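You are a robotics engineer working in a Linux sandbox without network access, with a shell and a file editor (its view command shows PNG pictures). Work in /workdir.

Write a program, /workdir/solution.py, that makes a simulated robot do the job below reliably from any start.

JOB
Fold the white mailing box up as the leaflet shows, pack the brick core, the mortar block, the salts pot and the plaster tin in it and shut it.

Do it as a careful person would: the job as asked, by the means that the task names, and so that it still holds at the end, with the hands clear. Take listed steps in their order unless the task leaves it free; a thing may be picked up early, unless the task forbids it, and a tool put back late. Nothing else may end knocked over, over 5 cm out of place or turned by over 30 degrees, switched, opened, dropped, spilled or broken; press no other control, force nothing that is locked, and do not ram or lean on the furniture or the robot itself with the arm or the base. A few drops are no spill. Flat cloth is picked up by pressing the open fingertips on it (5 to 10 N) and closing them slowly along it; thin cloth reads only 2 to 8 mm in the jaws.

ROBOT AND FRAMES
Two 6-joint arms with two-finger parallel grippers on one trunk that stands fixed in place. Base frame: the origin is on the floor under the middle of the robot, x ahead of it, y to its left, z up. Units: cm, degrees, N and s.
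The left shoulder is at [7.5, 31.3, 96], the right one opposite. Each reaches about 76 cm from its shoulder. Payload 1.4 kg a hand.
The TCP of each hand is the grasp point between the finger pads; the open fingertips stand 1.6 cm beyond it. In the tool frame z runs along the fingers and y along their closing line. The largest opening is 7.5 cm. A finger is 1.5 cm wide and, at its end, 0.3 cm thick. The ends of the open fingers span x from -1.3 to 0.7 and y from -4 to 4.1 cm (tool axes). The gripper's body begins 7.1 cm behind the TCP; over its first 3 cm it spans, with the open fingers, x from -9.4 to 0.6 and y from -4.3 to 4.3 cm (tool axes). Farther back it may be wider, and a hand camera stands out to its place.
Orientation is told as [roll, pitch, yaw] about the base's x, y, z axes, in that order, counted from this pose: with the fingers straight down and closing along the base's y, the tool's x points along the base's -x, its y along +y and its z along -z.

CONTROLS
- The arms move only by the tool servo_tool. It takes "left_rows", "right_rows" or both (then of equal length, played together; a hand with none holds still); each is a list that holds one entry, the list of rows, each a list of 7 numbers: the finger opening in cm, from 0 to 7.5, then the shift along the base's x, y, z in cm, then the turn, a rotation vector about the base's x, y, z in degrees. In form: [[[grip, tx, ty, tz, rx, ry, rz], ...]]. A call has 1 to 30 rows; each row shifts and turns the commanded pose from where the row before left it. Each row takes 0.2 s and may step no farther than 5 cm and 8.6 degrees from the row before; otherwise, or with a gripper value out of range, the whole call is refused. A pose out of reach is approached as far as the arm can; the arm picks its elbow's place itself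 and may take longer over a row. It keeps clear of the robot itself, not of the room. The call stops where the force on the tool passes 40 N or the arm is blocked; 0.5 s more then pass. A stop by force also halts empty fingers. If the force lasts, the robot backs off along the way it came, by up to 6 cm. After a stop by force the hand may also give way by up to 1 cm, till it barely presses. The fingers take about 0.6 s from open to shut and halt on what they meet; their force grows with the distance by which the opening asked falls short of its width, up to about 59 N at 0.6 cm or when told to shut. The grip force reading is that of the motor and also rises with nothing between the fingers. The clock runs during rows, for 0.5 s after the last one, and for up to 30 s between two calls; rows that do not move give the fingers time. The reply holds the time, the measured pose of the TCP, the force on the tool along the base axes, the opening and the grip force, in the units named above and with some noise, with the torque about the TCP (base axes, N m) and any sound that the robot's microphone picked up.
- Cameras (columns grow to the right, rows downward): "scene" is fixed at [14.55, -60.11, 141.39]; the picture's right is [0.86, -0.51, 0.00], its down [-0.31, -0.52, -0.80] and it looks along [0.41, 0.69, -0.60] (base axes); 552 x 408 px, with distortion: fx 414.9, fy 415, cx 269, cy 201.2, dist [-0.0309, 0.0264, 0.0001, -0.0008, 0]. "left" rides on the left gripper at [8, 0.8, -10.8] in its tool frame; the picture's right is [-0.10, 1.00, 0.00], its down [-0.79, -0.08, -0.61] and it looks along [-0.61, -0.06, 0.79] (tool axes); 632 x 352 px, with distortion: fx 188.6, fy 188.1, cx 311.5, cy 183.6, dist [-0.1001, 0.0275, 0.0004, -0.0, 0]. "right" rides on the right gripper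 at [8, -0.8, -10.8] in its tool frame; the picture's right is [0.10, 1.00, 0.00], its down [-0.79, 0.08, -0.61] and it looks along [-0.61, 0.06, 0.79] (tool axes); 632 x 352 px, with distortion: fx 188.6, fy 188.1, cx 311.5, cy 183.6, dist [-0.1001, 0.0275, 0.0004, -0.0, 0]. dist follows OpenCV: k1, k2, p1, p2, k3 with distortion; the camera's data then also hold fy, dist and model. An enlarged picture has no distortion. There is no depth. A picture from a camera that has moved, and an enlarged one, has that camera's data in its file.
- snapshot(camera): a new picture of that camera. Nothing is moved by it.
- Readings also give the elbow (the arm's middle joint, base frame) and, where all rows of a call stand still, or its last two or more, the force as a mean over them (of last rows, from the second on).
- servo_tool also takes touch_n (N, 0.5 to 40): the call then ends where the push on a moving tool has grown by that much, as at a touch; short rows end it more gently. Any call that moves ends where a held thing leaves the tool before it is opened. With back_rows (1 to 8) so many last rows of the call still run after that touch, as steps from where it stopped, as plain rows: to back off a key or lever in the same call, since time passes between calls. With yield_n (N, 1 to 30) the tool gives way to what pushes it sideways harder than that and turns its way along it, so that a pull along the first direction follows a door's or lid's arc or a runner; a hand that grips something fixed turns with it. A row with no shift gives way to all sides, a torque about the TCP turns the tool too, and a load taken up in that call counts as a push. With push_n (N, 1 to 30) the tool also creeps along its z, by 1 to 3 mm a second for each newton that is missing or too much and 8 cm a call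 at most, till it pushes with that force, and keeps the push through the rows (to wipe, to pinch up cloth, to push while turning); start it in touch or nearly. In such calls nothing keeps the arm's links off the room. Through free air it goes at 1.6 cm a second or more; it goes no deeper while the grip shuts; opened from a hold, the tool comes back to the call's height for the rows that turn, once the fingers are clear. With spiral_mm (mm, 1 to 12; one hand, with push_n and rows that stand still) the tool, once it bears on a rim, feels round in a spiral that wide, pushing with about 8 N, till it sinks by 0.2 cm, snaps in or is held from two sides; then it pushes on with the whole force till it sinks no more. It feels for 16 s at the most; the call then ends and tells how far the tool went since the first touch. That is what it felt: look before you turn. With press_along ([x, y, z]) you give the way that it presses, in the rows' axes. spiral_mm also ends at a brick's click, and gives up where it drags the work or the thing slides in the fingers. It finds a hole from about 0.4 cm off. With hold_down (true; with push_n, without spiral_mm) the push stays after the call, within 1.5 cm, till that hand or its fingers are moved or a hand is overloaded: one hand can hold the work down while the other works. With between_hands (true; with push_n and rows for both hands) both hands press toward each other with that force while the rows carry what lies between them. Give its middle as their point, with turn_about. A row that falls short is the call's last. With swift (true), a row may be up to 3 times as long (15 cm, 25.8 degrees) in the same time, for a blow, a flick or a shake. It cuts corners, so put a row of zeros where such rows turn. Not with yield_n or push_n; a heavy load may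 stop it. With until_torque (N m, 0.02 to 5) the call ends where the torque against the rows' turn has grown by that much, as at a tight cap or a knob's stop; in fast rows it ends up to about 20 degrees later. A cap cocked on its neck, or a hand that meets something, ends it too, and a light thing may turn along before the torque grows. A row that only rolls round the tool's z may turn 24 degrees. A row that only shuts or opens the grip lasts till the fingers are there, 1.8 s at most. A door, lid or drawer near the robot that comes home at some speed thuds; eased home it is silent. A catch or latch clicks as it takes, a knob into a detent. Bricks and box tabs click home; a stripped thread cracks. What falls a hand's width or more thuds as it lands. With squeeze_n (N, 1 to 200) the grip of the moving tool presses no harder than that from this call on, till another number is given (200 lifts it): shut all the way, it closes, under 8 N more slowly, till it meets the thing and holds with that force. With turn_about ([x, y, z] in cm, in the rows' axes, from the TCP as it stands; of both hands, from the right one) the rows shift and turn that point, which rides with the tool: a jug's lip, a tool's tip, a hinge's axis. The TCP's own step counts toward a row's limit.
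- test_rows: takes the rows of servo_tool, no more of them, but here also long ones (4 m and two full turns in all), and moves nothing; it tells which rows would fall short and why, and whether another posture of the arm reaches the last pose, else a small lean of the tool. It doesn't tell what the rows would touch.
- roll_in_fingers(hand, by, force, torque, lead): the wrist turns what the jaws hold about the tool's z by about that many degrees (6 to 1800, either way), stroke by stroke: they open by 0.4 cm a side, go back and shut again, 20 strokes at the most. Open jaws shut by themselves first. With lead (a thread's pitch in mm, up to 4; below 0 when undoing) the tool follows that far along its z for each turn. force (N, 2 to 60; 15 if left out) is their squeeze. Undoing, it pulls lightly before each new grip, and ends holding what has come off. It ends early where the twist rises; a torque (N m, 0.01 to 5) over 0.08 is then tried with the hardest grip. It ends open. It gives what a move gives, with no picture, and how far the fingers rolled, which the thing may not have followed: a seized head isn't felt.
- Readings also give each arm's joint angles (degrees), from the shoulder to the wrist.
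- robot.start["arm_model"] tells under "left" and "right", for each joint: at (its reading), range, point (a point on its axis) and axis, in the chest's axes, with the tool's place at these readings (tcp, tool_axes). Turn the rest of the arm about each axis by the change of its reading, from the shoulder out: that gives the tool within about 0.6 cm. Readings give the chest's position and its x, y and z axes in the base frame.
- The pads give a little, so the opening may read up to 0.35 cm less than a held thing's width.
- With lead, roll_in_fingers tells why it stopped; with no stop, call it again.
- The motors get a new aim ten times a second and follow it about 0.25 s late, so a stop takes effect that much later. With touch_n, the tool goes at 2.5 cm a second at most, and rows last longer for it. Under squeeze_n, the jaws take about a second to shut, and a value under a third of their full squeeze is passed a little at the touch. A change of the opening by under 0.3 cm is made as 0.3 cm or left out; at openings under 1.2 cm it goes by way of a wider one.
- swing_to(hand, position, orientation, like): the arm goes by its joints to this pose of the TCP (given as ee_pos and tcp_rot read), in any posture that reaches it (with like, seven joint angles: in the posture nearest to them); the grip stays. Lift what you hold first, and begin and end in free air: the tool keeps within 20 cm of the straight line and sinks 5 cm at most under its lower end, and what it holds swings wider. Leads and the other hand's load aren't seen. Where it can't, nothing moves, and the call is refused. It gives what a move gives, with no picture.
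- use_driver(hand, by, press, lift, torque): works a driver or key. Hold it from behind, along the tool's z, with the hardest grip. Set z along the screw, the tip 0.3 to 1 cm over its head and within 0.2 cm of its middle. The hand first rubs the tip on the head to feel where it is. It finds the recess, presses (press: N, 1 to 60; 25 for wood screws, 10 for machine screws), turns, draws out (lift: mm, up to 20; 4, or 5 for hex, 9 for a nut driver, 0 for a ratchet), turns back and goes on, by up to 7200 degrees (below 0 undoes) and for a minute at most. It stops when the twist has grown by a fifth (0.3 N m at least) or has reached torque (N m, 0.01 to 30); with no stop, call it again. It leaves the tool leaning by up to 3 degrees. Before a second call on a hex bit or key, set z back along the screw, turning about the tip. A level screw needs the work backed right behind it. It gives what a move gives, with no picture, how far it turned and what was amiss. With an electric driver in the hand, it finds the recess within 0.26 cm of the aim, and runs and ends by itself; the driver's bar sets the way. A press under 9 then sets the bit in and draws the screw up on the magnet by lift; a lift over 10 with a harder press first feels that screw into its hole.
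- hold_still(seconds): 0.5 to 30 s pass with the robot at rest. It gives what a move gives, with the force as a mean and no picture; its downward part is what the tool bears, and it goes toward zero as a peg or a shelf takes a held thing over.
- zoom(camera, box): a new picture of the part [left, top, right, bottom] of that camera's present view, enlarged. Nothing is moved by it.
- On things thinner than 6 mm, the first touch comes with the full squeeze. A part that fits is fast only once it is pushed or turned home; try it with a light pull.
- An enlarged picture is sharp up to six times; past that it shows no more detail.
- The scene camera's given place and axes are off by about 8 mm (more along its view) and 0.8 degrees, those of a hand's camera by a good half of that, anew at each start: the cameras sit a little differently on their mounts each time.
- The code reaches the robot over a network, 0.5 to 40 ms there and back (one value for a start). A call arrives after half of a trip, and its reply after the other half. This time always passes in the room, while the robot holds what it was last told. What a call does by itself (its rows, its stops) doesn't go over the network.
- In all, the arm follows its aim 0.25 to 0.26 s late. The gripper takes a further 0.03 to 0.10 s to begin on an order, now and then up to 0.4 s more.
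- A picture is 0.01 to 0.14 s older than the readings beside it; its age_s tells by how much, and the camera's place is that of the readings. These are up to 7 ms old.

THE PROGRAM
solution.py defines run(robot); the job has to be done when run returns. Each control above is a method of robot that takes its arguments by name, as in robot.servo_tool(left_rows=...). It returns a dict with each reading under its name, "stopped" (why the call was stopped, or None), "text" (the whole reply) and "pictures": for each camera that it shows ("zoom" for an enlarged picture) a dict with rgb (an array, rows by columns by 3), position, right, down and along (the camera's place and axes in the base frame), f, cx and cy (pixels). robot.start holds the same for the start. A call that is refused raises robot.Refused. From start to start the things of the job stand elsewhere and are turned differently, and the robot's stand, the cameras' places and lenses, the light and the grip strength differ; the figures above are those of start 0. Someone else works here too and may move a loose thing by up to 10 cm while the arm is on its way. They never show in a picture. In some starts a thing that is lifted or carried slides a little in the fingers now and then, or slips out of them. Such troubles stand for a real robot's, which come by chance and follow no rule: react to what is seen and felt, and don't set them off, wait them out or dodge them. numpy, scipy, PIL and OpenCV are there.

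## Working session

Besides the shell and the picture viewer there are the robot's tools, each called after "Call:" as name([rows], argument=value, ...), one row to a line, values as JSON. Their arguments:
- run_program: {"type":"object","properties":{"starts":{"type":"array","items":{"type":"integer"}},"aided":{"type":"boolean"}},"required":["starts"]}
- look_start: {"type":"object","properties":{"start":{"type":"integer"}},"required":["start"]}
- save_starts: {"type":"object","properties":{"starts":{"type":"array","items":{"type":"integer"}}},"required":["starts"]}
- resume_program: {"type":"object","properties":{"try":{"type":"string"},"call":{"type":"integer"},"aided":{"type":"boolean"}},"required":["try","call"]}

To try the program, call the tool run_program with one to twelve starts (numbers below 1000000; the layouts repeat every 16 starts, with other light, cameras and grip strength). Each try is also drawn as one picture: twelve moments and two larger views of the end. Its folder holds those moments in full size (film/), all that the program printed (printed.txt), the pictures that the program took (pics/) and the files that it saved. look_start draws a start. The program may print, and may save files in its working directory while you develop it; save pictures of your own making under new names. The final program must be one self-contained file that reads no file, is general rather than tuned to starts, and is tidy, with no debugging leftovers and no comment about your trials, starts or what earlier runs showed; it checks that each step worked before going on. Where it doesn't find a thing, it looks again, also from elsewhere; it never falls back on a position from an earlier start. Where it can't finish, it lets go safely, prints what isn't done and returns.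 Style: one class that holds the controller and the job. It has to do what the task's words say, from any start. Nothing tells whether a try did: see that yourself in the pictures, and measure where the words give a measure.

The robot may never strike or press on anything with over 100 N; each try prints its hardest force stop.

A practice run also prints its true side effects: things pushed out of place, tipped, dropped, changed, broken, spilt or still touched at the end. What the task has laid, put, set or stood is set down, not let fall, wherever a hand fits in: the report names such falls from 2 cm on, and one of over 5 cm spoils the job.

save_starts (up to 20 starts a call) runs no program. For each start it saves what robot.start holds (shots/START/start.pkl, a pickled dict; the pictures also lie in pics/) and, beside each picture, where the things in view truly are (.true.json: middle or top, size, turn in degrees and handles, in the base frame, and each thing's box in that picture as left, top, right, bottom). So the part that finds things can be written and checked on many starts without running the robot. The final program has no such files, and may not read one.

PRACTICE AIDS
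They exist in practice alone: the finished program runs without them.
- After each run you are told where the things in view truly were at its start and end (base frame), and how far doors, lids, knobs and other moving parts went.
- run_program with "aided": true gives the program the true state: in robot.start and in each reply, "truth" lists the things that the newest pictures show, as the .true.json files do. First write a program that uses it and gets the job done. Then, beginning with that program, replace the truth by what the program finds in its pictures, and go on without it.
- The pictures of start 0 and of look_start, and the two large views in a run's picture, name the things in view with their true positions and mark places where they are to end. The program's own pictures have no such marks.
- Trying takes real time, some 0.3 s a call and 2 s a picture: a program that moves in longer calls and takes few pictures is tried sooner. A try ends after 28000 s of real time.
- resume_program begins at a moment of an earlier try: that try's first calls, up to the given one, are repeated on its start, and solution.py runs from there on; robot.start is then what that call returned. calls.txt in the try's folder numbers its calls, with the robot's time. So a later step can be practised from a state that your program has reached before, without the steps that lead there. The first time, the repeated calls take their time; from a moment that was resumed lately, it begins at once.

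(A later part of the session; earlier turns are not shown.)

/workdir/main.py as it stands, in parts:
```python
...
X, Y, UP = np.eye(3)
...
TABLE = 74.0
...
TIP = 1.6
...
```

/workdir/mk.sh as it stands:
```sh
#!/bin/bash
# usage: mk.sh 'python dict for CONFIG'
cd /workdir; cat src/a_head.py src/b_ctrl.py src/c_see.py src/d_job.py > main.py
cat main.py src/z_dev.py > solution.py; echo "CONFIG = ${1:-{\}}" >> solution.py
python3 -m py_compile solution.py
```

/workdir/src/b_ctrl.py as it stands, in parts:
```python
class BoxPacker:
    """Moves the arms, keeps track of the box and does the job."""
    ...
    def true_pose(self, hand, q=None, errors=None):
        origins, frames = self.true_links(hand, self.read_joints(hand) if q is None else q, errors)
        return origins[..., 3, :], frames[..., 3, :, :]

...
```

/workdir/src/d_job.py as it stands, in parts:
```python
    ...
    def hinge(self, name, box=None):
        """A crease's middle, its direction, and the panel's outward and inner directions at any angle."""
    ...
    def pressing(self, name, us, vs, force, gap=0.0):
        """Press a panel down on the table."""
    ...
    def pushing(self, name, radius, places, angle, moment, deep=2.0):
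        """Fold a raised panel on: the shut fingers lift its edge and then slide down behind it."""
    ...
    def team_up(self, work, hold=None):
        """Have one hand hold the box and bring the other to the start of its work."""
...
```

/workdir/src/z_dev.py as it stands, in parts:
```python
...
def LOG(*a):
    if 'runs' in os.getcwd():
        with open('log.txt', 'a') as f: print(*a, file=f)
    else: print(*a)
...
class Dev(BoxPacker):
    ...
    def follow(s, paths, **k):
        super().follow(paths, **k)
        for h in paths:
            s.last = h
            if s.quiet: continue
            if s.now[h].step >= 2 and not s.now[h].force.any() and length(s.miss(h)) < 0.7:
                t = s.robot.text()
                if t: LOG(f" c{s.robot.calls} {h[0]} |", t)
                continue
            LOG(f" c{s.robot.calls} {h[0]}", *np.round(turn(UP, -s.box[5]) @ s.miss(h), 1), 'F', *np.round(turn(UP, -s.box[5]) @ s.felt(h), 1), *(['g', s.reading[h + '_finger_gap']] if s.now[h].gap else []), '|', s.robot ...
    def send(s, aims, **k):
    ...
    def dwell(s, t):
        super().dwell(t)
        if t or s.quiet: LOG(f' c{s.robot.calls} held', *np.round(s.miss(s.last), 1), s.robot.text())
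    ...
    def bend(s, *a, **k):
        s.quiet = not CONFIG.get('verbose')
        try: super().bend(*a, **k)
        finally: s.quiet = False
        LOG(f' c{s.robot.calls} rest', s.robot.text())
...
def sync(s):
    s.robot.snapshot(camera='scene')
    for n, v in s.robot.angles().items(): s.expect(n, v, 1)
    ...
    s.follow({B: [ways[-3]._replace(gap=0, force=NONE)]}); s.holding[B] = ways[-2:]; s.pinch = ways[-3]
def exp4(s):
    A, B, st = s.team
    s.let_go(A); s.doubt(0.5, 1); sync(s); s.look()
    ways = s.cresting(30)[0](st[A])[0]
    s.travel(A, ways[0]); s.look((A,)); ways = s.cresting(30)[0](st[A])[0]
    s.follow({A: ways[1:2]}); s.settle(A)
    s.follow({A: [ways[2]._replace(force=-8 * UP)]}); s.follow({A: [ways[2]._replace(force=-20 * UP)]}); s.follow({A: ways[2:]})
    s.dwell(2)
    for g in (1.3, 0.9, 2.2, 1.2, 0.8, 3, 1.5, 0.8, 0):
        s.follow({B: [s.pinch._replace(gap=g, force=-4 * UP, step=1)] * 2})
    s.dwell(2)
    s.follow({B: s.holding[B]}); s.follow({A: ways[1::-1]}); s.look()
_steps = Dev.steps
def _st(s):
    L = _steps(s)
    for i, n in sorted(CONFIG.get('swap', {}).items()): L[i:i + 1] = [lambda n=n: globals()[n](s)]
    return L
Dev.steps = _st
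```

```bash
cd /workdir && cat runs/035_start12/log.txt
```

```text
== 12 <lambda> call 338
 c339 l | front=74 inner=22 be-=86 fe-=91 s-=81 be+=91 fe+=89 s+=80 top=48 at=45.3,-0.5,24/0
plan 17.122971569677965 right
  {right:{place:-0.3 slant:-8.7 flip:-0.7 lean:17.2} left:{place:-8.5 flip:-0.9 tip:-35.0 lean:0.0}}
  plan right 2.3 {right:{place:-0.3 slant:-8.7 flip:-0.7 lean:17.2} left:{u:-2.5 v:4.4 heading:-27.6 lean:-29.2 tip:0.0}}
 c343 look 111/196 45.6 -0.2 24.4 front=55 inner=14 top=30 at=45.1,-0.6,23/0 | OFF front=74(55) top=48(30) inner=22(14)
 c344 l -0.4 0.0 0.4 F 1.6 -1.9 -23.2 g 6.08 | 
 c351 r -0.1 0.2 -0.3 F -0.3 0.2 1.2 g 7.4 | front=72
 c352 r -0.1 0.1 -0.1 F 0.1 0.8 -0.5 g 7.4 | front=87 top=33
 c353 r -0.2 0.4 -0.2 F -0.0 1.0 -1.2 g 7.4 | inner=17 fe+=92 top=40
 c354 r -0.2 0.7 -0.4 F -0.1 0.4 -2.7 g 7.4 | front=89 inner=25 fe-=94 fe+=94 top=45
 c355 r -0.2 0.9 -0.2 F -0.3 -0.3 -5.2 g 7.42 | front=91 inner=27 fe-=97 fe+=97
 c356 r -0.2 1.1 -0.1 F -0.4 -1.6 -8.0 g 7.42 | inner=43 top=42
 c357 r -0.1 1.0 0.2 F -0.6 -2.6 -11.2 g 7.42 | inner=56 top=40
 c358 r -0.1 1.0 0.3 F -0.6 -2.6 -13.2 g 7.42 | inner=81 fe-=93 fe+=94 s+=82 top=30
 c359 r -0.0 0.8 0.5 F -0.6 -2.4 -15.2 g 4.32 | inner=90 s-=83 top=32
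 c360 r 0.0 1.0 0.8 F -0.4 -2.6 -15.8 g 3.46 | inner=94 fe+=92 s+=84 top=34
 c361 r -0.0 0.9 1.2 F 0.2 -2.2 -11.3 g 2.86 | front=89 inner=104 fe-=89 fe+=89 top=36
 c362 r -0.1 0.9 1.6 F 0.8 -1.8 -7.4 g 2.35 | inner=110 s-=85 top=38
 c363 r -0.2 1.0 2.2 F 1.3 -1.7 -9.5 g 1.84 | inner=114 s+=86 top=44 at=45.2,-0.6,23/0
 c364 r -0.3 0.7 2.5 F 1.7 -1.2 -11.3 g 0.89 | inner=122 s-=87 top=55
 c365 r -0.3 0.6 2.7 F 2.1 -0.9 -13.1 g 0.84 | s+=88 top=58
 c366 r -0.2 0.2 0.8 F 1.0 -0.1 -3.8 | 
== 13 <lambda> call 366
 c367 l | inner=120
   ## left hand out of reach, approached as far as the arm can: row 19 (row 19: the arm would meet the other arm; short by 2.3 cm and 3.0 degrees)
   ## left hand out of reach, approached as far as the arm can: row 2 (row 2: the arm can't take that pose from this posture; short by 2.0 cm and 0.0 degrees)
^^^^^^^^^^^^^^^^^^^^^^^^^^^^^^^^^^^^^^^^^^^
  File "solution.py", line 1184, in send
    try: return super().send(aims, **k)
                ~~~~~~~~~~~~^^^^^^^^^^^
  File "solution.py", line 412, in send
    raise Setback("the arm stopped: " + why)
<run_path>.Setback: the arm stopped: out of reach

== end call 374 front=90 inner=120 be-=86 fe-=90 s-=88 be+=91 fe+=90 s+=88 top=59 at=45.2,-0.5,23/0
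```

```bash
cd /workdir && python3 sec.py 035_start12 u -12 -1 2 9 357 358 359 360 361 362 363 365
```

```text
(no output)
```

View /tmp/sec.png

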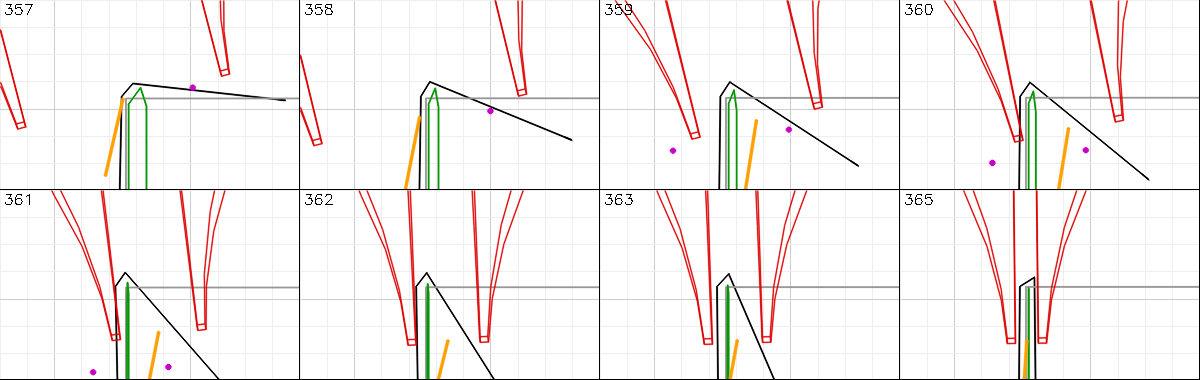

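```bash
cd /workdir && python3 - <<'E'
s=open('/workdir/src/z_dev.py').read()
a=s.index("def exp4(s):"); b=s.index("_steps = Dev.steps\n")
s=s[:a]+'''def exp4(s):
    A, B, st = s.team
    middle, along, out, inner = s.hinge('front'); W = s.pinch
    def at(z, g, fz=0, fv=1.0, step=0.7):
        tip = middle + st[B]['place'] * along - 0.35 * out(0) + z * UP - (g - 0.9) / 2 * out(0)
        return W._replace(p=tip - TIP * W.R[:, 2], gap=g, force=-fz * UP - fv * out(0), step=step)
    s.follow({B: [at(3.4, 1.5)] * 2})
    for g, z in ((1.5, 4.6), (1.5, 4.9), (1.2, 4.9), (1.8, 4.7), (1.2, 5.0)):
        LOG('stroke', g, z)
        s.follow({B: [at(z, g + 0.4, -1)]})
        s.follow({B: [at(z, g, 0)] * 2})
        s.follow({B: [at(z - 0.7, g, 10, 0)]})
        s.follow({B: [at(z - 1.5, g, 18, 0)]})
        s.follow({B: [at(1.5, g, 18, 0)]})
        s.follow({B: [at(1.5, 0.8, 10, 0)] * 2})
        s.follow({B: [at(1.5, 1.5, 0)] * 2})
    s.follow({B: s.holding[B]})
'''+s[b:]
s=s.replace("            LOG(f\" c{s.robot.calls} {h[0]}\", *np.round(turn","            LOG(f\" c{s.robot.calls} {h[0]} z{(lambda p, R: p[2] + TIP * R[2, 2] - TABLE)(*s.true_pose(h)):.1f}\", *np.round(turn")
open('/workdir/src/z_dev.py','w').write(s)
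E
./mk.sh "{'resume':'035_start12/state13','until':14,'cheat':True,'verbose':1,'swap':{12:'exp3',13:'exp4'}}"
```

```text
(no output)
```

Call:
resume_program(try="035_start12", call=366, aided=true)

```text
start 12: the program ran to its end; ended at 665 s after 42 calls; force stops 0; side effects: lab box is still touched; picture: runs/036_start12/film.png
truly, at the start (base frame, cm): white mailing box middle [44.7, -0.7, 74.1], turned 23.0 degrees; brick core middle [41.2, 47.7, 75.4], turned -167.0 degrees; white mailing box inside top [44.7, -0.5, 74.3], turned 23.0 degrees; mortar block middle [61.8, 45.7, 75.4], turned 29.0 degrees; salts pot middle [58.8, -26.2, 75.5], turned 160.0 degrees; plaster tin middle [33.2, -27.1, 75.3], turned -158.0 degrees; white mailing box left side middle [32.8, -5.7, 74.1], turned to 0.0 degrees (shut 90.0, open 0.0); white mailing box left front ear middle [36.8, -15.1, 74.1], turned to -0.0 degrees (shut 90.0, open 0.0); white mailing box left back ear middle [28.9, 3.8, 74.1], turned to 0.0 degrees (shut 90.0, open 0.0); white mailing box front wall middle [48.8, -10.3, 74.1], turned to -0.0 degrees (shut 90.0, open 0.0); white mailing box wall top middle [50.0, -13.1, 74.1], turned to -0.0 degrees (shut 90.0, open 0.0); white mailing box left lid wing middle [25.9, 13.8, 74.1], turned to 0.0 degrees (shut 90.0, open 0.0); white mailing box lid middle [36.9, 18.1, 74.1], turned to 0.0 degrees (shut 90.0, open 0.0); white mailing box inner wall middle [51.1, -15.9, 74.1], turned to -0.0 degrees (shut 90.0, open 0.0); white mailing box lid flap middle [33.2, 26.8, 74.1], turned to 0.0 degrees (shut 90.0, open 0.0); white mailing box back wall middle [40.7, 9.0, 74.1], turned to -0.0 degrees (shut 90.0, open 0.0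)
truly, at the end (base frame, cm): white mailing box middle [45.3, -0.6, 74.1], turned 24.0 degrees; brick core middle [41.2, 47.7, 75.4], turned -167.0 degrees; white mailing box inside top [45.3, -0.4, 74.3], turned 24.0 degrees; mortar block middle [61.8, 45.7, 75.4], turned 29.0 degrees; salts pot middle [58.8, -26.2, 75.5], turned 160.0 degrees; plaster tin middle [33.2, -27.1, 75.3], turned -158.0 degrees; white mailing box inner wall middle [48.6, -8.2, 80.3], turned to 72.2 degrees (shut 90.0, open 0.0); white mailing box left back ear middle [35.2, 3.3, 77.3], turned to 85.4 degrees (shut 90.0, open 0.0); white mailing box back wall middle [41.2, 9.0, 74.2], turned to 0.3 degrees (shut 90.0, open 0.0); white mailing box wall top middle [49.6, -10.5, 79.0], turned to 31.3 degrees (shut 90.0, open 0.0); white mailing box front wall middle [49.0, -9.0, 76.4], turned to 55.7 degrees (shut 90.0, open 0.0); white mailing box left side middle [35.6, -4.8, 76.9], turned to 80.6 degrees (shut 90.0, open 0.0); white mailing box left front ear middle [41.2, -10.5, 77.3], turned to 88.1 degrees (shut 90.0, open 0.0); white mailing box right front ear middle [55.4, -4.3, 77.4], turned to 87.5 degrees (shut 90.0, open 0.0); white mailing box right back ear middle [49.5, 9.2, 77.4], turned to 91.1 degrees (shut 90.0, open 0.0); white mailing box right side middle [55.1, 3.7, 76.9], turned to 80.0 degrees (shut 90.0, open 0.0)
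truly, parts that move: white mailing box left side turns from 90 (shut) to 0 (open) degrees: 0 at the start, 0 to 87.8 on the way, 80.6 at the end; white mailing box left front ear turns from 90 (shut) to 0 (open) degrees: -0 at the start, -0 to 97 on the way, 88.1 at the end; white mailing box left back ear turns from 90 (shut) to 0 (open) degrees: 0 at the start, 0 to 85.6 on the way, 85.4 at the end; white mailing box front wall turns from 90 (shut) to 0 (open) degrees: -0 at the start, -0 to 91.3 on the way, 55.7 at the end; white mailing box wall top turns from 90 (shut) to 0 (open) degrees: -0 at the start, -0 to 59.3 on the way, 31.3 at the end; white mailing box left lid wing turns from 90 (shut) to 0 (open) degrees: 0 at the start, 0 to 0 on the way, 0 at the end; white mailing box lid turns from 90 (shut) to 0 (open) degrees: 0 at the start, 0 to 0 on the way, -0 at the end; white mailing box inner wall turns from 90 (shut) to 0 (open) degrees: -0 at the start, -0 to 122.2 on the way, 72.2 at the end
```

```bash
cd /workdir && cat runs/036_start12/log.txt
```

```text
== 13 <lambda> call 366
 c367 r z3.3 -0.2 0.1 -0.2 F 0.2 1.0 0.1 g 1.46 | front=90 inner=118 be-=86 fe-=90 s-=87 be+=91 fe+=90 s+=87 top=49 at=45.2,-0.6,23/0
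stroke 1.5 4.6
 c368 r z3.8 -0.2 0.0 -1.0 F -0.0 0.9 3.6 g 1.81 | inner=113 top=45
   ## stopped in row 2 (right hand): the held thing left the tool; the commanded pose is now the measured one
   ## stopped stopped in row 2 (right hand): the held thing left the tool; the commanded pose is now the measured one
 c370 r z3.8 -0.2 -0.0 -1.0 F -0.6 1.0 4.1 g 1.46 | inner=118 top=47
 c371 r z1.8 -0.5 -0.1 -1.7 F -1.2 -0.2 -3.9 g 1.4 | inner=120 top=53
 c372 r z0.1 -0.9 -0.2 -2.2 F -1.9 -0.4 -10.4 g 1.38 | 
 c373 r z0.1 -0.9 -0.1 -0.6 F -1.1 -0.3 -16.0 g 1.38 | 
 c374 r z0.2 -1.0 -0.1 -0.9 F -0.2 -0.3 -7.1 g 0.86 | top=58
 c375 r z0.4 -1.2 0.1 -1.3 F 0.6 0.7 4.6 g 1.4 | top=54
stroke 1.5 4.9
 c376 r z4.2 -0.9 0.2 -0.9 F 1.0 0.9 2.5 g 1.94 | inner=109 top=42
   ## stopped in row 2 (right hand): the held thing left the tool; the commanded pose is now the measured one
   ## stopped stopped in row 2 (right hand): the held thing left the tool; the commanded pose is now the measured one
 c378 r z4.3 -0.8 0.0 -0.7 F 0.8 0.7 1.6 g 1.51 | inner=114 top=44
 c379 r z2.5 -0.7 -0.2 -1.3 F -0.8 -0.3 -5.3 g 1.43 | inner=118 top=52
 c380 r z0.1 -1.2 -0.2 -2.5 F -1.6 -0.5 -10.5 g 1.4 | inner=121
 c381 r z0.1 -1.2 -0.1 -0.6 F -0.7 -0.4 -17.5 g 1.4 | 
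 c382 r z0.2 -1.3 -0.1 -0.9 F 0.3 -0.4 -8.6 g 0.89 | top=58 at=45.3,-0.6,23/0
 c383 r z0.7 -1.4 0.0 -1.0 F 1.6 0.7 1.1 g 1.32 | inner=119 top=55
stroke 1.2 4.9
 c384 r z4.7 -0.9 0.3 -0.4 F 1.1 0.4 1.6 g 1.78 | inner=106 fe-=92 s-=85 fe+=92 s+=85 top=38
 c385 r z4.7 -0.8 0.2 -0.3 F 1.2 0.3 -0.3 g 1.51 | inner=112 fe-=90 fe+=90 top=40 at=45.3,-0.6,23/1
 c386 r z4.3 -0.6 -0.1 0.5 F 0.4 -0.4 -12.8 g 1.35 | inner=115 top=42 at=45.3,-0.6,23/0
   ## stopped in row 3 (right hand): the held thing left the tool; the commanded pose is now the measured one
   ## stopped stopped in row 3 (right hand): the held thing left the tool; the commanded pose is now the measured one
 c388 r z0.1 -1.2 -0.1 -2.5 F -1.6 -0.5 -10.5 g 1.19 | inner=120 s-=88 s+=88 top=56
 c389 r z0.1 -1.2 -0.1 -0.7 F -0.8 -0.4 -17.0 g 1.19 | 
 c390 r z0.2 -1.3 0.0 -1.0 F 0.0 -0.5 -7.4 g 0.95 | top=58
 c391 r z0.4 -1.5 -0.0 -1.2 F 1.2 1.0 3.5 g 1.35 | top=54
stroke 1.8 4.7
 c392 r z3.9 -1.0 0.0 -1.0 F 0.8 1.0 4.0 g 2.16 | inner=107 s-=86 s+=86 top=42
   ## stopped in row 2 (right hand): the held thing left the tool; the commanded pose is now the measured one
   ## stopped stopped in row 2 (right hand): the held thing left the tool; the commanded pose is now the measured one
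 c394 r z3.9 -1.0 -0.2 -0.9 F 0.8 0.8 2.7 g 1.32 | inner=118 top=46 at=45.3,-0.6,24/0
 c395 r z3.2 -0.7 -0.2 -0.4 F -0.4 -0.3 -8.1 g 1.67 | inner=114 top=49
 c396 r z0.1 -1.5 -0.1 -2.3 F -1.4 -0.5 -11.2 g 1.92 | inner=118 s-=88 s+=88 top=52
 c397 r z0.1 -1.5 -0.1 -0.7 F -0.6 -0.4 -17.5 g 1.92 | 
 c398 r z0.2 -1.5 -0.1 -0.9 F 0.3 -0.4 -7.8 g 0.92 | inner=121 top=58
 c399 r z0.5 -1.7 0.0 -1.2 F 1.4 0.6 3.3 g 1.4 | inner=119 top=55
stroke 1.2 5.0
 c400 r z3.2 -1.3 0.0 -2.0 F 1.3 0.8 5.8 g 1.43 | top=50 at=45.3,-0.6,24/1
   ## stopped in row 2 (right hand): the held thing left the tool; the commanded pose is now the measured one
   ## stopped stopped in row 2 (right hand): the held thing left the tool; the commanded pose is now the measured one
 c402 r z3.2 -1.3 -0.0 -1.9 F 1.0 1.0 4.9 g 1.13 | inner=121 top=52
 c403 r z2.5 -1.1 -0.2 -1.5 F -0.3 -0.1 -5.6 g 1.11 | top=55 at=45.3,-0.6,24/0
 c404 r z0.1 -1.3 -0.3 -2.6 F -1.7 -0.3 -9.6 g 1.08 | top=57
 c405 r z0.1 -1.3 -0.2 -0.6 F -0.7 -0.3 -17.1 g 1.08 | 
 c406 r z0.2 -1.4 -0.2 -0.9 F 0.3 -0.3 -8.3 g 0.89 | top=59
 c407 r z0.5 -1.4 0.1 -1.1 F 1.4 0.7 2.2 g 1.54 | inner=119 top=53
 c408 r | front=56 inner=72 fe-=88 s-=81 fe+=88 s+=80 top=31
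== end call 408 front=56 inner=72 be-=85 fe-=88 s-=81 be+=91 fe+=88 s+=80 top=31 at=45.3,-0.6,24/0
```

```bash
cd /workdir
grep -n "s[+-]=1[2-9]" -A1 runs/02[3-9]_start12/log.txt runs/03[01]_start12/log.txt | cut -c1-200 | head -60
```

```text
runs/023_start12/log.txt:7: c43 r -0.1 -0.2 -0.4 F 0.5 0.0 1.1 g 3.89 | s-=14
runs/023_start12/log.txt-8- c46 look 440/453 44.9 -0.2 23.0   
--
runs/023_start12/log.txt:19: c59 r 0.0 -0.2 0.1 F 0.3 0.5 -1.4 | s-=19 at=45.0,-0.6,23/0
runs/023_start12/log.txt-20-   rest 18.6
--
runs/023_start12/log.txt:35: c77 r -6.2 -0.1 -2.4 F 9.3 -0.8 -1.2 | s-=16 at=45.3,-0.4,24/0
runs/023_start12/log.txt-36- c78 r 0.0 0.0 0.1 F 0.0 0.1 -0.2 | s-=23
--
runs/023_start12/log.txt:41: c84 r -6.2 -0.1 -2.3 F 9.3 -1.0 -1.0 | s-=16
runs/023_start12/log.txt-42- c85 r 0.2 0.1 0.2 F 0.6 0.3 -1.5 | s-=24
--
runs/023_start12/log.txt:53: c98 r 0.2 0.2 0.1 F 2.1 -0.5 -2.6 | s-=132
runs/023_start12/log.txt-54-   wait 131.9 [ 2.18  0.46 -2.91]
--
runs/023_start12/log.txt:62: c108 r 0.9 0.1 1.1 F 2.5 0.7 -6.8 | be-=-11 fe-=-11 s-=141
runs/023_start12/log.txt-63- c109 r 0.1 0.0 -0.0 F -0.1 -0.1 -0.2 | be-=-1 fe-=-1 s-=80
--
runs/024_start12/log.txt:7: c44 r -0.2 -0.2 -0.4 F -0.0 0.0 1.2 g 3.89 | s-=15
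runs/024_start12/log.txt-8- c47 look 442/455 44.9 -0.3 23.0   
--
runs/024_start12/log.txt:18: c60 r -0.3 0.2 -0.0 F 2.0 -0.7 -1.9 | s-=126
runs/024_start12/log.txt-19- c61 r 0.1 0.4 0.2 F -0.2 -0.8 0.4 | s-=62
--
runs/024_start12/log.txt:29: c79 l 0.1 -0.0 -0.0 F -0.6 0.5 0.8 g 3.89 | s+=15
runs/024_start12/log.txt-30- c82 look 526/614 45.1 -0.2 23.4   
--
runs/026_start12/log.txt:31: c105 held s+=128
runs/026_start12/log.txt-32- c106 l | s+=75
--
runs/027_start12/log.txt:6: c44 r | s-=16
runs/027_start12/log.txt-7-  plan right 0.1
runs/027_start12/log.txt:8: c66 held 1.3 0.8 0.6 s-=135
runs/027_start12/log.txt-9- c67 rest s-=80
--
runs/031_start12/log.txt:12: c104 held 0.0 0.2 0.1 s+=134
runs/031_start12/log.txt-13- c105 rest s+=80
```

```bash
cd /workdir && python3 - <<'E'
s=open('/workdir/src/z_dev.py').read()
a=s.index("def exp4(s):"); b=s.index("_steps = Dev.steps\n")
s=s[:a]+'''def exp4(s):
    sync(s); side = 'side-'
    for top in (14, 24):
        hand, ways = s.team_up(s.pushing(side, 5.47, (-5, 5), 133, 18, 1.5), s.pressing("base", (0, 5), (-3.5, 3.5), 15, 6))
        BoxPacker.bend(s, hand, ways, leave=False)
        middle, along, out, inner = s.hinge(side); W = ways[-3]
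        for f in np.arange(4, top + 1, 2.5 if top < 20 else 4):
            t = min(133 + f * 1.2, 156)
            s.follow({hand: [W._replace(p=W.p + 4 * (out(t) - out(133)), force=f * inner(t + 8))] * 2})
        s.dwell(12)
        s.follow({hand: [W]}); s.follow({hand: ways[-2:]}); sync(s)
'''+s[b:]
open('/workdir/src/z_dev.py','w').write(s)
E
./mk.sh "{'resume':'027_start12/state2','until':3,'cheat':True,'verbose':1,'swap':{2:'exp4'}}"
```

```text
(no output)
```

Call:
resume_program(try="027_start12", call=70, aided=true)

```text
start 12: the program ran to its end; ended at 212 s after 59 calls; force stops 0; side effects: lab box is still touched; picture: runs/037_start12/film.png
truly, at the start (base frame, cm): white mailing box middle [44.7, -0.7, 74.1], turned 23.0 degrees; brick core middle [41.2, 47.7, 75.4], turned -167.0 degrees; white mailing box inside top [44.7, -0.5, 74.3], turned 23.0 degrees; mortar block middle [61.8, 45.7, 75.4], turned 29.0 degrees; salts pot middle [58.8, -26.2, 75.5], turned 160.0 degrees; plaster tin middle [33.2, -27.1, 75.3], turned -158.0 degrees; white mailing box left side middle [32.8, -5.7, 74.1], turned to 0.0 degrees (shut 90.0, open 0.0); white mailing box left front ear middle [36.8, -15.1, 74.1], turned to -0.0 degrees (shut 90.0, open 0.0); white mailing box left back ear middle [28.9, 3.8, 74.1], turned to 0.0 degrees (shut 90.0, open 0.0); white mailing box front wall middle [48.8, -10.3, 74.1], turned to -0.0 degrees (shut 90.0, open 0.0); white mailing box wall top middle [50.0, -13.1, 74.1], turned to -0.0 degrees (shut 90.0, open 0.0); white mailing box left lid wing middle [25.9, 13.8, 74.1], turned to 0.0 degrees (shut 90.0, open 0.0); white mailing box lid middle [36.9, 18.1, 74.1], turned to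 0.0 degrees (shut 90.0, open 0.0); white mailing box inner wall middle [51.1, -15.9, 74.1], turned to -0.0 degrees (shut 90.0, open 0.0); white mailing box lid flap middle [33.2, 26.8, 74.1], turned to 0.0 degrees (shut 90.0, open 0.0); white mailing box back wall middle [40.7, 9.0, 74.1], turned to -0.0 degrees (shut 90.0, open 0.0)
truly, at the end (base frame, cm): white mailing box middle [45.2, -0.6, 74.1], turned 24.0 degrees; brick core middle [41.2, 47.7, 75.4], turned -167.0 degrees; white mailing box inside top [45.1, -0.4, 74.3], turned 24.0 degrees; mortar block middle [61.8, 45.7, 75.4], turned 29.0 degrees; salts pot middle [58.8, -26.2, 75.5], turned 160.0 degrees; plaster tin middle [33.2, -27.1, 75.3], turned -158.0 degrees; white mailing box back wall middle [40.9, 8.9, 74.2], turned to 0.0 degrees (shut 90.0, open 0.0); white mailing box left side middle [35.5, -4.9, 76.9], turned to 82.2 degrees (shut 90.0, open 0.0); white mailing box right side middle [57.0, 4.6, 74.2], turned to 0.2 degrees (shut 90.0, open 0.0); white mailing box left front ear middle [37.9, -14.4, 76.6], turned to -36.0 degrees (shut 90.0, open 0.0); white mailing box right back ear middle [52.8, 14.0, 74.2], turned to 0.0 degrees (shut 90.0, open 0.0); white mailing box front wall middle [49.4, -10.1, 74.2], turned to 0.0 degrees (shut 90.0, open 0.0); white mailing box left back ear middle [30.0, 3.3, 76.6], turned to -36.4 degrees (shut 90.0, open 0.0); white mailing box right front ear middle [61.1, -4.7, 74.2], turned to 0.0 degrees (shut 90.0, open 0.0); white mailing box lid middle [36.9, 18.0, 74.2], turned to -0.0 degrees (shut 90.0, open 0.0); white mailing box wall top middle [50.6, -12.9, 74.2], turned to -0.0 degrees (shut 90.0, open 0.0)
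truly, parts that move: white mailing box left side turns from 90 (shut) to 0 (open) degrees: 0 at the start, 0 to 157.5 on the way, 82.2 at the end; white mailing box left front ear turns from 90 (shut) to 0 (open) degrees: -0 at the start, -64.3 to -0 on the way, -36 at the end; white mailing box left back ear turns from 90 (shut) to 0 (open) degrees: 0 at the start, -67.3 to 0 on the way, -36.4 at the end; white mailing box front wall turns from 90 (shut) to 0 (open) degrees: -0 at the start, -0 to -0 on the way, 0 at the end; white mailing box wall top turns from 90 (shut) to 0 (open) degrees: -0 at the start, -0 to -0 on the way, -0 at the end; white mailing box left lid wing turns from 90 (shut) to 0 (open) degrees: 0 at the start, 0 to 0 on the way, 0 at the end; white mailing box lid turns from 90 (shut) to 0 (open) degrees: 0 at the start, 0 to 0 on the way, -0 at the end; white mailing box inner wall turns from 90 (shut) to 0 (open) degrees: -0 at the start, -0 to -0 on the way, -0 at the end
```

```bash
cd /workdir && cat runs/037_start12/log.txt
```

```text
== 2 <lambda> call 70
 c72 l | s-=80 at=45.2,-0.5,24/0
  plan right 0.6 {right:{place:0.6 slant:12.0 spin:-10.0 lean:35.0 follow:16.4} left:{u:2.7 v:3.4 heading:-23.2 lean:-17.4 tip:0.0}}
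 c75 l z-0.1 -0.0 0.1 0.3 F 0.6 -0.8 -16.7 g 5.89 | 
 c85 r z5.2 1.6 -0.0 0.9 F 0.0 -1.2 2.9 | s-=103
 c86 r z5.5 1.8 -0.1 1.2 F -0.1 -0.7 0.9 | s-=108
 c87 r z5.4 2.6 -0.1 1.9 F 0.4 -0.0 -1.2 | s-=111
 c88 r z5.1 3.4 -0.1 2.3 F -1.2 -0.4 -1.3 | s-=118
 c89 r z4.8 4.1 -0.1 2.5 F -0.8 0.2 -3.6 | s-=124
 c90 r z4.4 4.6 -0.1 2.7 F -2.2 -0.2 -3.4 | s-=130
 c91 r z4.0 4.9 -0.0 2.9 F -2.3 0.0 -4.5 | be-=-2 fe-=-2 s-=135
 c92 r z4.0 5.1 -0.0 3.0 F -2.3 0.1 -5.0 | 
 c93 r z4.0 5.4 0.0 3.1 F -2.6 -0.0 -4.7 | 
 c94 r z3.9 1.4 -0.0 0.8 F 0.9 0.1 -3.9 | be-=-8 fe-=-8 s-=139
 c95 r z3.6 1.5 -0.0 0.8 F 1.9 -0.0 -6.2 | be-=-14 fe-=-14 s-=141
 c96 r z3.4 1.6 -0.0 0.9 F 2.7 -0.2 -8.7 | be-=-20 fe-=-21 s-=144
 c97 r z3.2 1.7 -0.0 0.9 F 3.2 -0.3 -11.0 | be-=-28 fe-=-28 s-=147
 c98 r z2.7 1.9 0.0 0.8 F 3.1 -0.8 -12.9 | be-=-45 fe-=-45 s-=152
 c99 held 1.9 0.9 0.4 be-=-67 fe-=-64 s-=158
 c100 r z3.8 1.5 -0.1 0.5 F -0.3 -0.7 -0.6 | be-=-38 fe-=-36 s-=140
 c101 r | s-=94
  plan right 0.5 {right:{place:2.8 slant:15.3 spin:170.2 lean:22.6 follow:2.5} left:{u:5.0 v:2.8 heading:-28.8 lean:-9.9 tip:0.0}}
 c106 l z-0.2 -0.0 0.0 0.3 F 0.5 -0.6 -16.4 g 5.89 | 
 c113 r z5.2 1.6 0.3 0.8 F 1.1 -0.3 0.5 | s-=112
 c114 r z5.6 2.1 0.3 1.2 F -0.2 -0.3 0.8 | s-=94
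 c115 r z4.7 2.2 0.2 1.3 F -0.5 -0.3 0.7 | 
 c116 r z4.4 2.4 0.2 1.3 F -0.6 -0.1 0.4 | 
 c117 r z4.1 2.3 0.2 1.2 F -1.0 -0.2 0.2 | 
 c118 r z3.8 2.2 0.2 1.1 F -0.4 -0.1 -0.6 | 
 c119 r z3.5 1.9 0.2 1.0 F -1.1 -0.3 -0.1 | 
 c120 r z2.7 0.3 -0.0 -0.4 F -0.4 -0.1 0.9 | s-=92
 c121 r z2.0 0.3 -0.3 -0.8 F -0.3 -0.1 0.2 | s-=87
 c122 r z1.3 0.4 -0.4 -1.0 F -0.8 -0.3 -1.1 | s-=82
 c123 r z0.9 0.7 -0.3 -0.9 F -0.8 -0.7 -5.0 | 
 c124 r z0.7 0.8 -0.2 -0.6 F -0.4 -0.9 -10.4 | 
 c125 r z0.4 1.2 -0.1 -0.8 F -1.7 -1.5 -10.6 | 
 c126 held 1.1 0.4 -0.8 
 c127 r z3.2 0.4 -0.1 -0.2 F -1.2 -0.3 2.7 | be-=-36 at=45.2,-0.6,24/0
== end call 129 be-=-36 fe-=-36 s-=82 at=45.2,-0.6,24/0
```

```bash
cd /workdir
cat runs/032_start12/log.txt | cut -c1-150 | head -24; grep -v "^   ##" runs/031_start12/log.txt | cut -c1-170 | sed -n 1,90p
```

```text
== 11 roll_front call 305
 c306 l | front=53 be-=86 fe-=91 s-=77 be+=91 fe+=89 s+=80 at=45.3,-0.5,24/0
  plan right 2.8 {right:{place:-1.5 slant:-25.5 flip:-0.3 lean:29.9} left:{u:3.0 v:4.3 heading:38.0 lean:-6.7 tip:0.0}}
 c309 l 0.2 -0.3 0.4 F 0.8 -0.5 -21.4 g 6.05 | 
 c319 r -0.0 0.6 0.1 F -0.2 0.5 0.5 g 6.32 | front=74
 c320 r -0.1 0.6 -0.1 F -0.7 1.4 0.4 g 6.29 | front=91 inner=4 fe+=92 top=5
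 c321 r -0.2 1.2 -0.3 F -1.0 2.7 -0.8 g 6.29 | front=94 inner=10 fe-=110 fe+=115 top=12
 c322 r -0.2 1.0 -0.2 F -0.4 2.7 -2.8 g 6.32 | front=96 inner=13 fe-=118 fe+=127 s+=78 top=16
 c323 r -0.2 0.8 -0.1 F -0.0 1.9 -3.4 g 6.32 | fe-=120 s-=75 fe+=129 top=25
 c324 r -0.3 0.7 -0.1 F -0.3 0.7 -3.1 g 6.32 | top=36
 c325 r -0.3 0.6 0.1 F 0.3 0.3 -4.6 g 6.32 | fe-=117 fe+=126 top=47
 c326 r -0.2 0.5 0.6 F 1.6 0.1 -7.9 g 6.32 | fe-=120 top=51
 c327 r -0.2 0.6 1.2 F 3.2 -0.3 -12.6 g 6.35 | inner=20 fe-=122 fe+=128 s+=76
 c328 r -0.2 0.9 2.0 F 4.6 -1.3 -15.2 g 5.86 | inner=25 s-=77 fe+=126 top=48
 c329 r -0.2 1.2 2.8 F 6.0 -2.4 -17.5 g 5.29 | inner=29 fe-=124
 c330 r -0.2 1.7 3.5 F 7.4 -3.2 -18.4 g 4.37 | inner=32 top=46
 c331 r -0.0 1.9 4.1 F 8.5 -2.9 -19.0 g 3.32 | fe-=126 s+=78
 c332 r 0.1 2.4 4.5 F 9.3 -2.2 -20.0 g 2.24 | top=48
 c333 r 0.4 2.5 4.8 F 9.6 -2.2 -20.8 g 0.92 | inner=29 s-=79 top=51
 c334 r 0.8 2.4 4.7 F 8.7 -2.2 -19.3 | s+=80 top=53
 c335 r 0.8 0.5 0.6 F -0.8 -1.0 -0.5 g 2.94 | front=74 inner=22 fe-=91 s-=81 fe+=89 top=48
 c338 look 353/433 45.7 -0.2 24.5  | OFF top=87(48) inner=90(22)
== end call 338 front=74 inner=22 be-=86 fe-=91 s-=81 be+=91 fe+=89 s+=80 top=48 at=45.3,-0.5,24/0
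== 2 <lambda> call 70
 c71 l | s-=80 at=45.2,-0.5,24/0
  plan left 1.5
 c74 look 140/147 45.3 -0.2 24.0  | OFF s-=84(80)
 c75 r -0.2 -0.0 0.4 F -2.0 -0.6 -27.1 g 6.05 | 
 c81 l -0.2 -0.1 0.2 F -5.7 -0.4 -5.1 g 3.97 | 
 c82 l 0.3 -0.2 0.2 F -8.8 -0.0 -3.4 g 4.0 | 
 c83 l 0.2 -0.1 0.4 F -7.8 0.1 -3.2 g 4.0 | s+=50
 c84 held 0.2 0.0 0.4 
 c85 l | s+=26
  plan left 0.9
 c104 held 0.0 0.2 0.1 s+=134
 c105 rest s+=80
== 3 <lambda> call 108
  plan right 2.2
 c113 l -0.2 0.2 0.3 F 0.7 -0.8 -16.8 g 5.89 | 
 c128 held 0.1 0.3 0.1 fe+=149 s+=72 at=45.2,-0.6,24/0
 c129 rest fe+=89
 c132 look 433/520 45.5 -0.2 24.4  | OFF s+=79(72) fe+=86(89)
== 4 <lambda> call 132
  plan right 0.7
 c137 l -0.1 -0.2 0.2 F 0.5 -0.1 -16.2 g 5.86 | 
 c151 held -0.5 0.1 -0.1 fe-=152 s-=73 at=45.2,-0.5,24/0
 c152 rest fe-=91
 c155 look 403/498 45.4 -0.3 24.0  | OFF s-=82(73)
== 5 <lambda> call 155
  plan left 1.1
 c160 r -0.3 0.0 0.7 F -0.2 -0.3 -17.3 g 6.08 | 
 c176 held 0.6 -0.0 0.1 be+=154 s+=70
 c177 rest be+=91
 c180 look 376/432 45.5 -0.1 24.4  | OFF be+=94(91) s+=73(70)
== 6 <lambda> call 180
  plan left 2.1
 c184 r -0.3 0.2 0.4 F -0.5 -0.5 -16.8 g 6.1 | 
 c198 held -0.3 -0.2 -0.1 be-=146 s-=66
 c199 rest be-=86
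 c202 look 567/631 45.4 -0.1 24.2  | OFF s-=74(66)
== 7 <lambda> call 202
  plan left 1.2
 c206 r -0.0 -0.1 0.7 F -0.4 -0.2 -17.1 g 6.08 | 
 c212 l 0.4 -0.1 -0.2 F -2.3 -0.6 -1.1 | s+=92
 c213 l | s+=80
== 8 <lambda> call 216
  plan right 0.6
 c221 l 0.1 0.1 0.3 F 0.2 -0.4 -16.1 g 6.05 | 
 c231 r -0.3 0.1 -0.1 F 4.6 -0.2 -1.7 | s-=92
 c232 r | s-=81
== 9 pry_front call 235
  plan right 1.7
 c239 l 0.3 -0.1 0.4 F 0.3 -0.1 -23.2 g 6.05 | 
 c247 r -0.0 0.2 0.3 F 0.4 4.2 -6.1 g 4.02 | 
 c248 r -0.1 0.2 0.2 F 0.4 5.9 -4.1 g 4.05 | 
 c249 r -0.3 0.3 -0.2 F 0.3 5.5 -0.9 g 4.05 | front=21 inner=12 top=13
 c250 r -0.1 3.2 -1.0 F -0.3 -0.2 -0.5 g 4.0 | front=4 inner=-1 top=-2
 c251 held -1.4 3.0 -0.9 
  plan right 1.7
 c260 l 0.1 0.1 0.2 F 0.6 -1.3 -25.0 g 6.08 | 
 c270 r -0.1 0.2 0.2 F -0.1 4.1 -5.1 g 4.02 | front=2
 c271 r -0.0 0.2 0.2 F -0.0 5.8 -3.6 g 4.05 | 
 c272 r -0.2 0.5 0.2 F 0.3 5.0 -1.3 g 4.05 | front=26 inner=11 top=12
 c273 r 0.0 2.9 -1.4 F -0.0 0.5 1.2 g 4.0 | front=7 inner=-1 top=-1
 c274 held -1.2 2.7 -1.4 
== 10 raise_front call 278
  plan right 3.7 {right:{place:-2.0 slant:-30.8 spin:32.6 lean:-0.8 follow:-12.5} left:{u:0.8 v:4.0 heading:36.8 lean:-13.0 tip:0.0}}
 c283 l 0.2 -0.4 0.4 F 1.0 -0.8 -21.7 g 6.05 | 
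 c301 held 1.0 -0.2 0.5 front=94 inner=4 fe-=107 s-=77 fe+=113 top=6 at=45.3,-0.5,24/0
 c302 rest front=53 inner=1 fe-=91 fe+=89 top=1
 c305 look 443/534 45.5 -0.2 24.2  | OFF s-=81(77) front=56(53)
== end call 305 front=53 inner=1 be-=86 fe-=91 s-=77 be+=91 fe+=89 s+=80 top=1 at=45.3,-0.5,24/0
```

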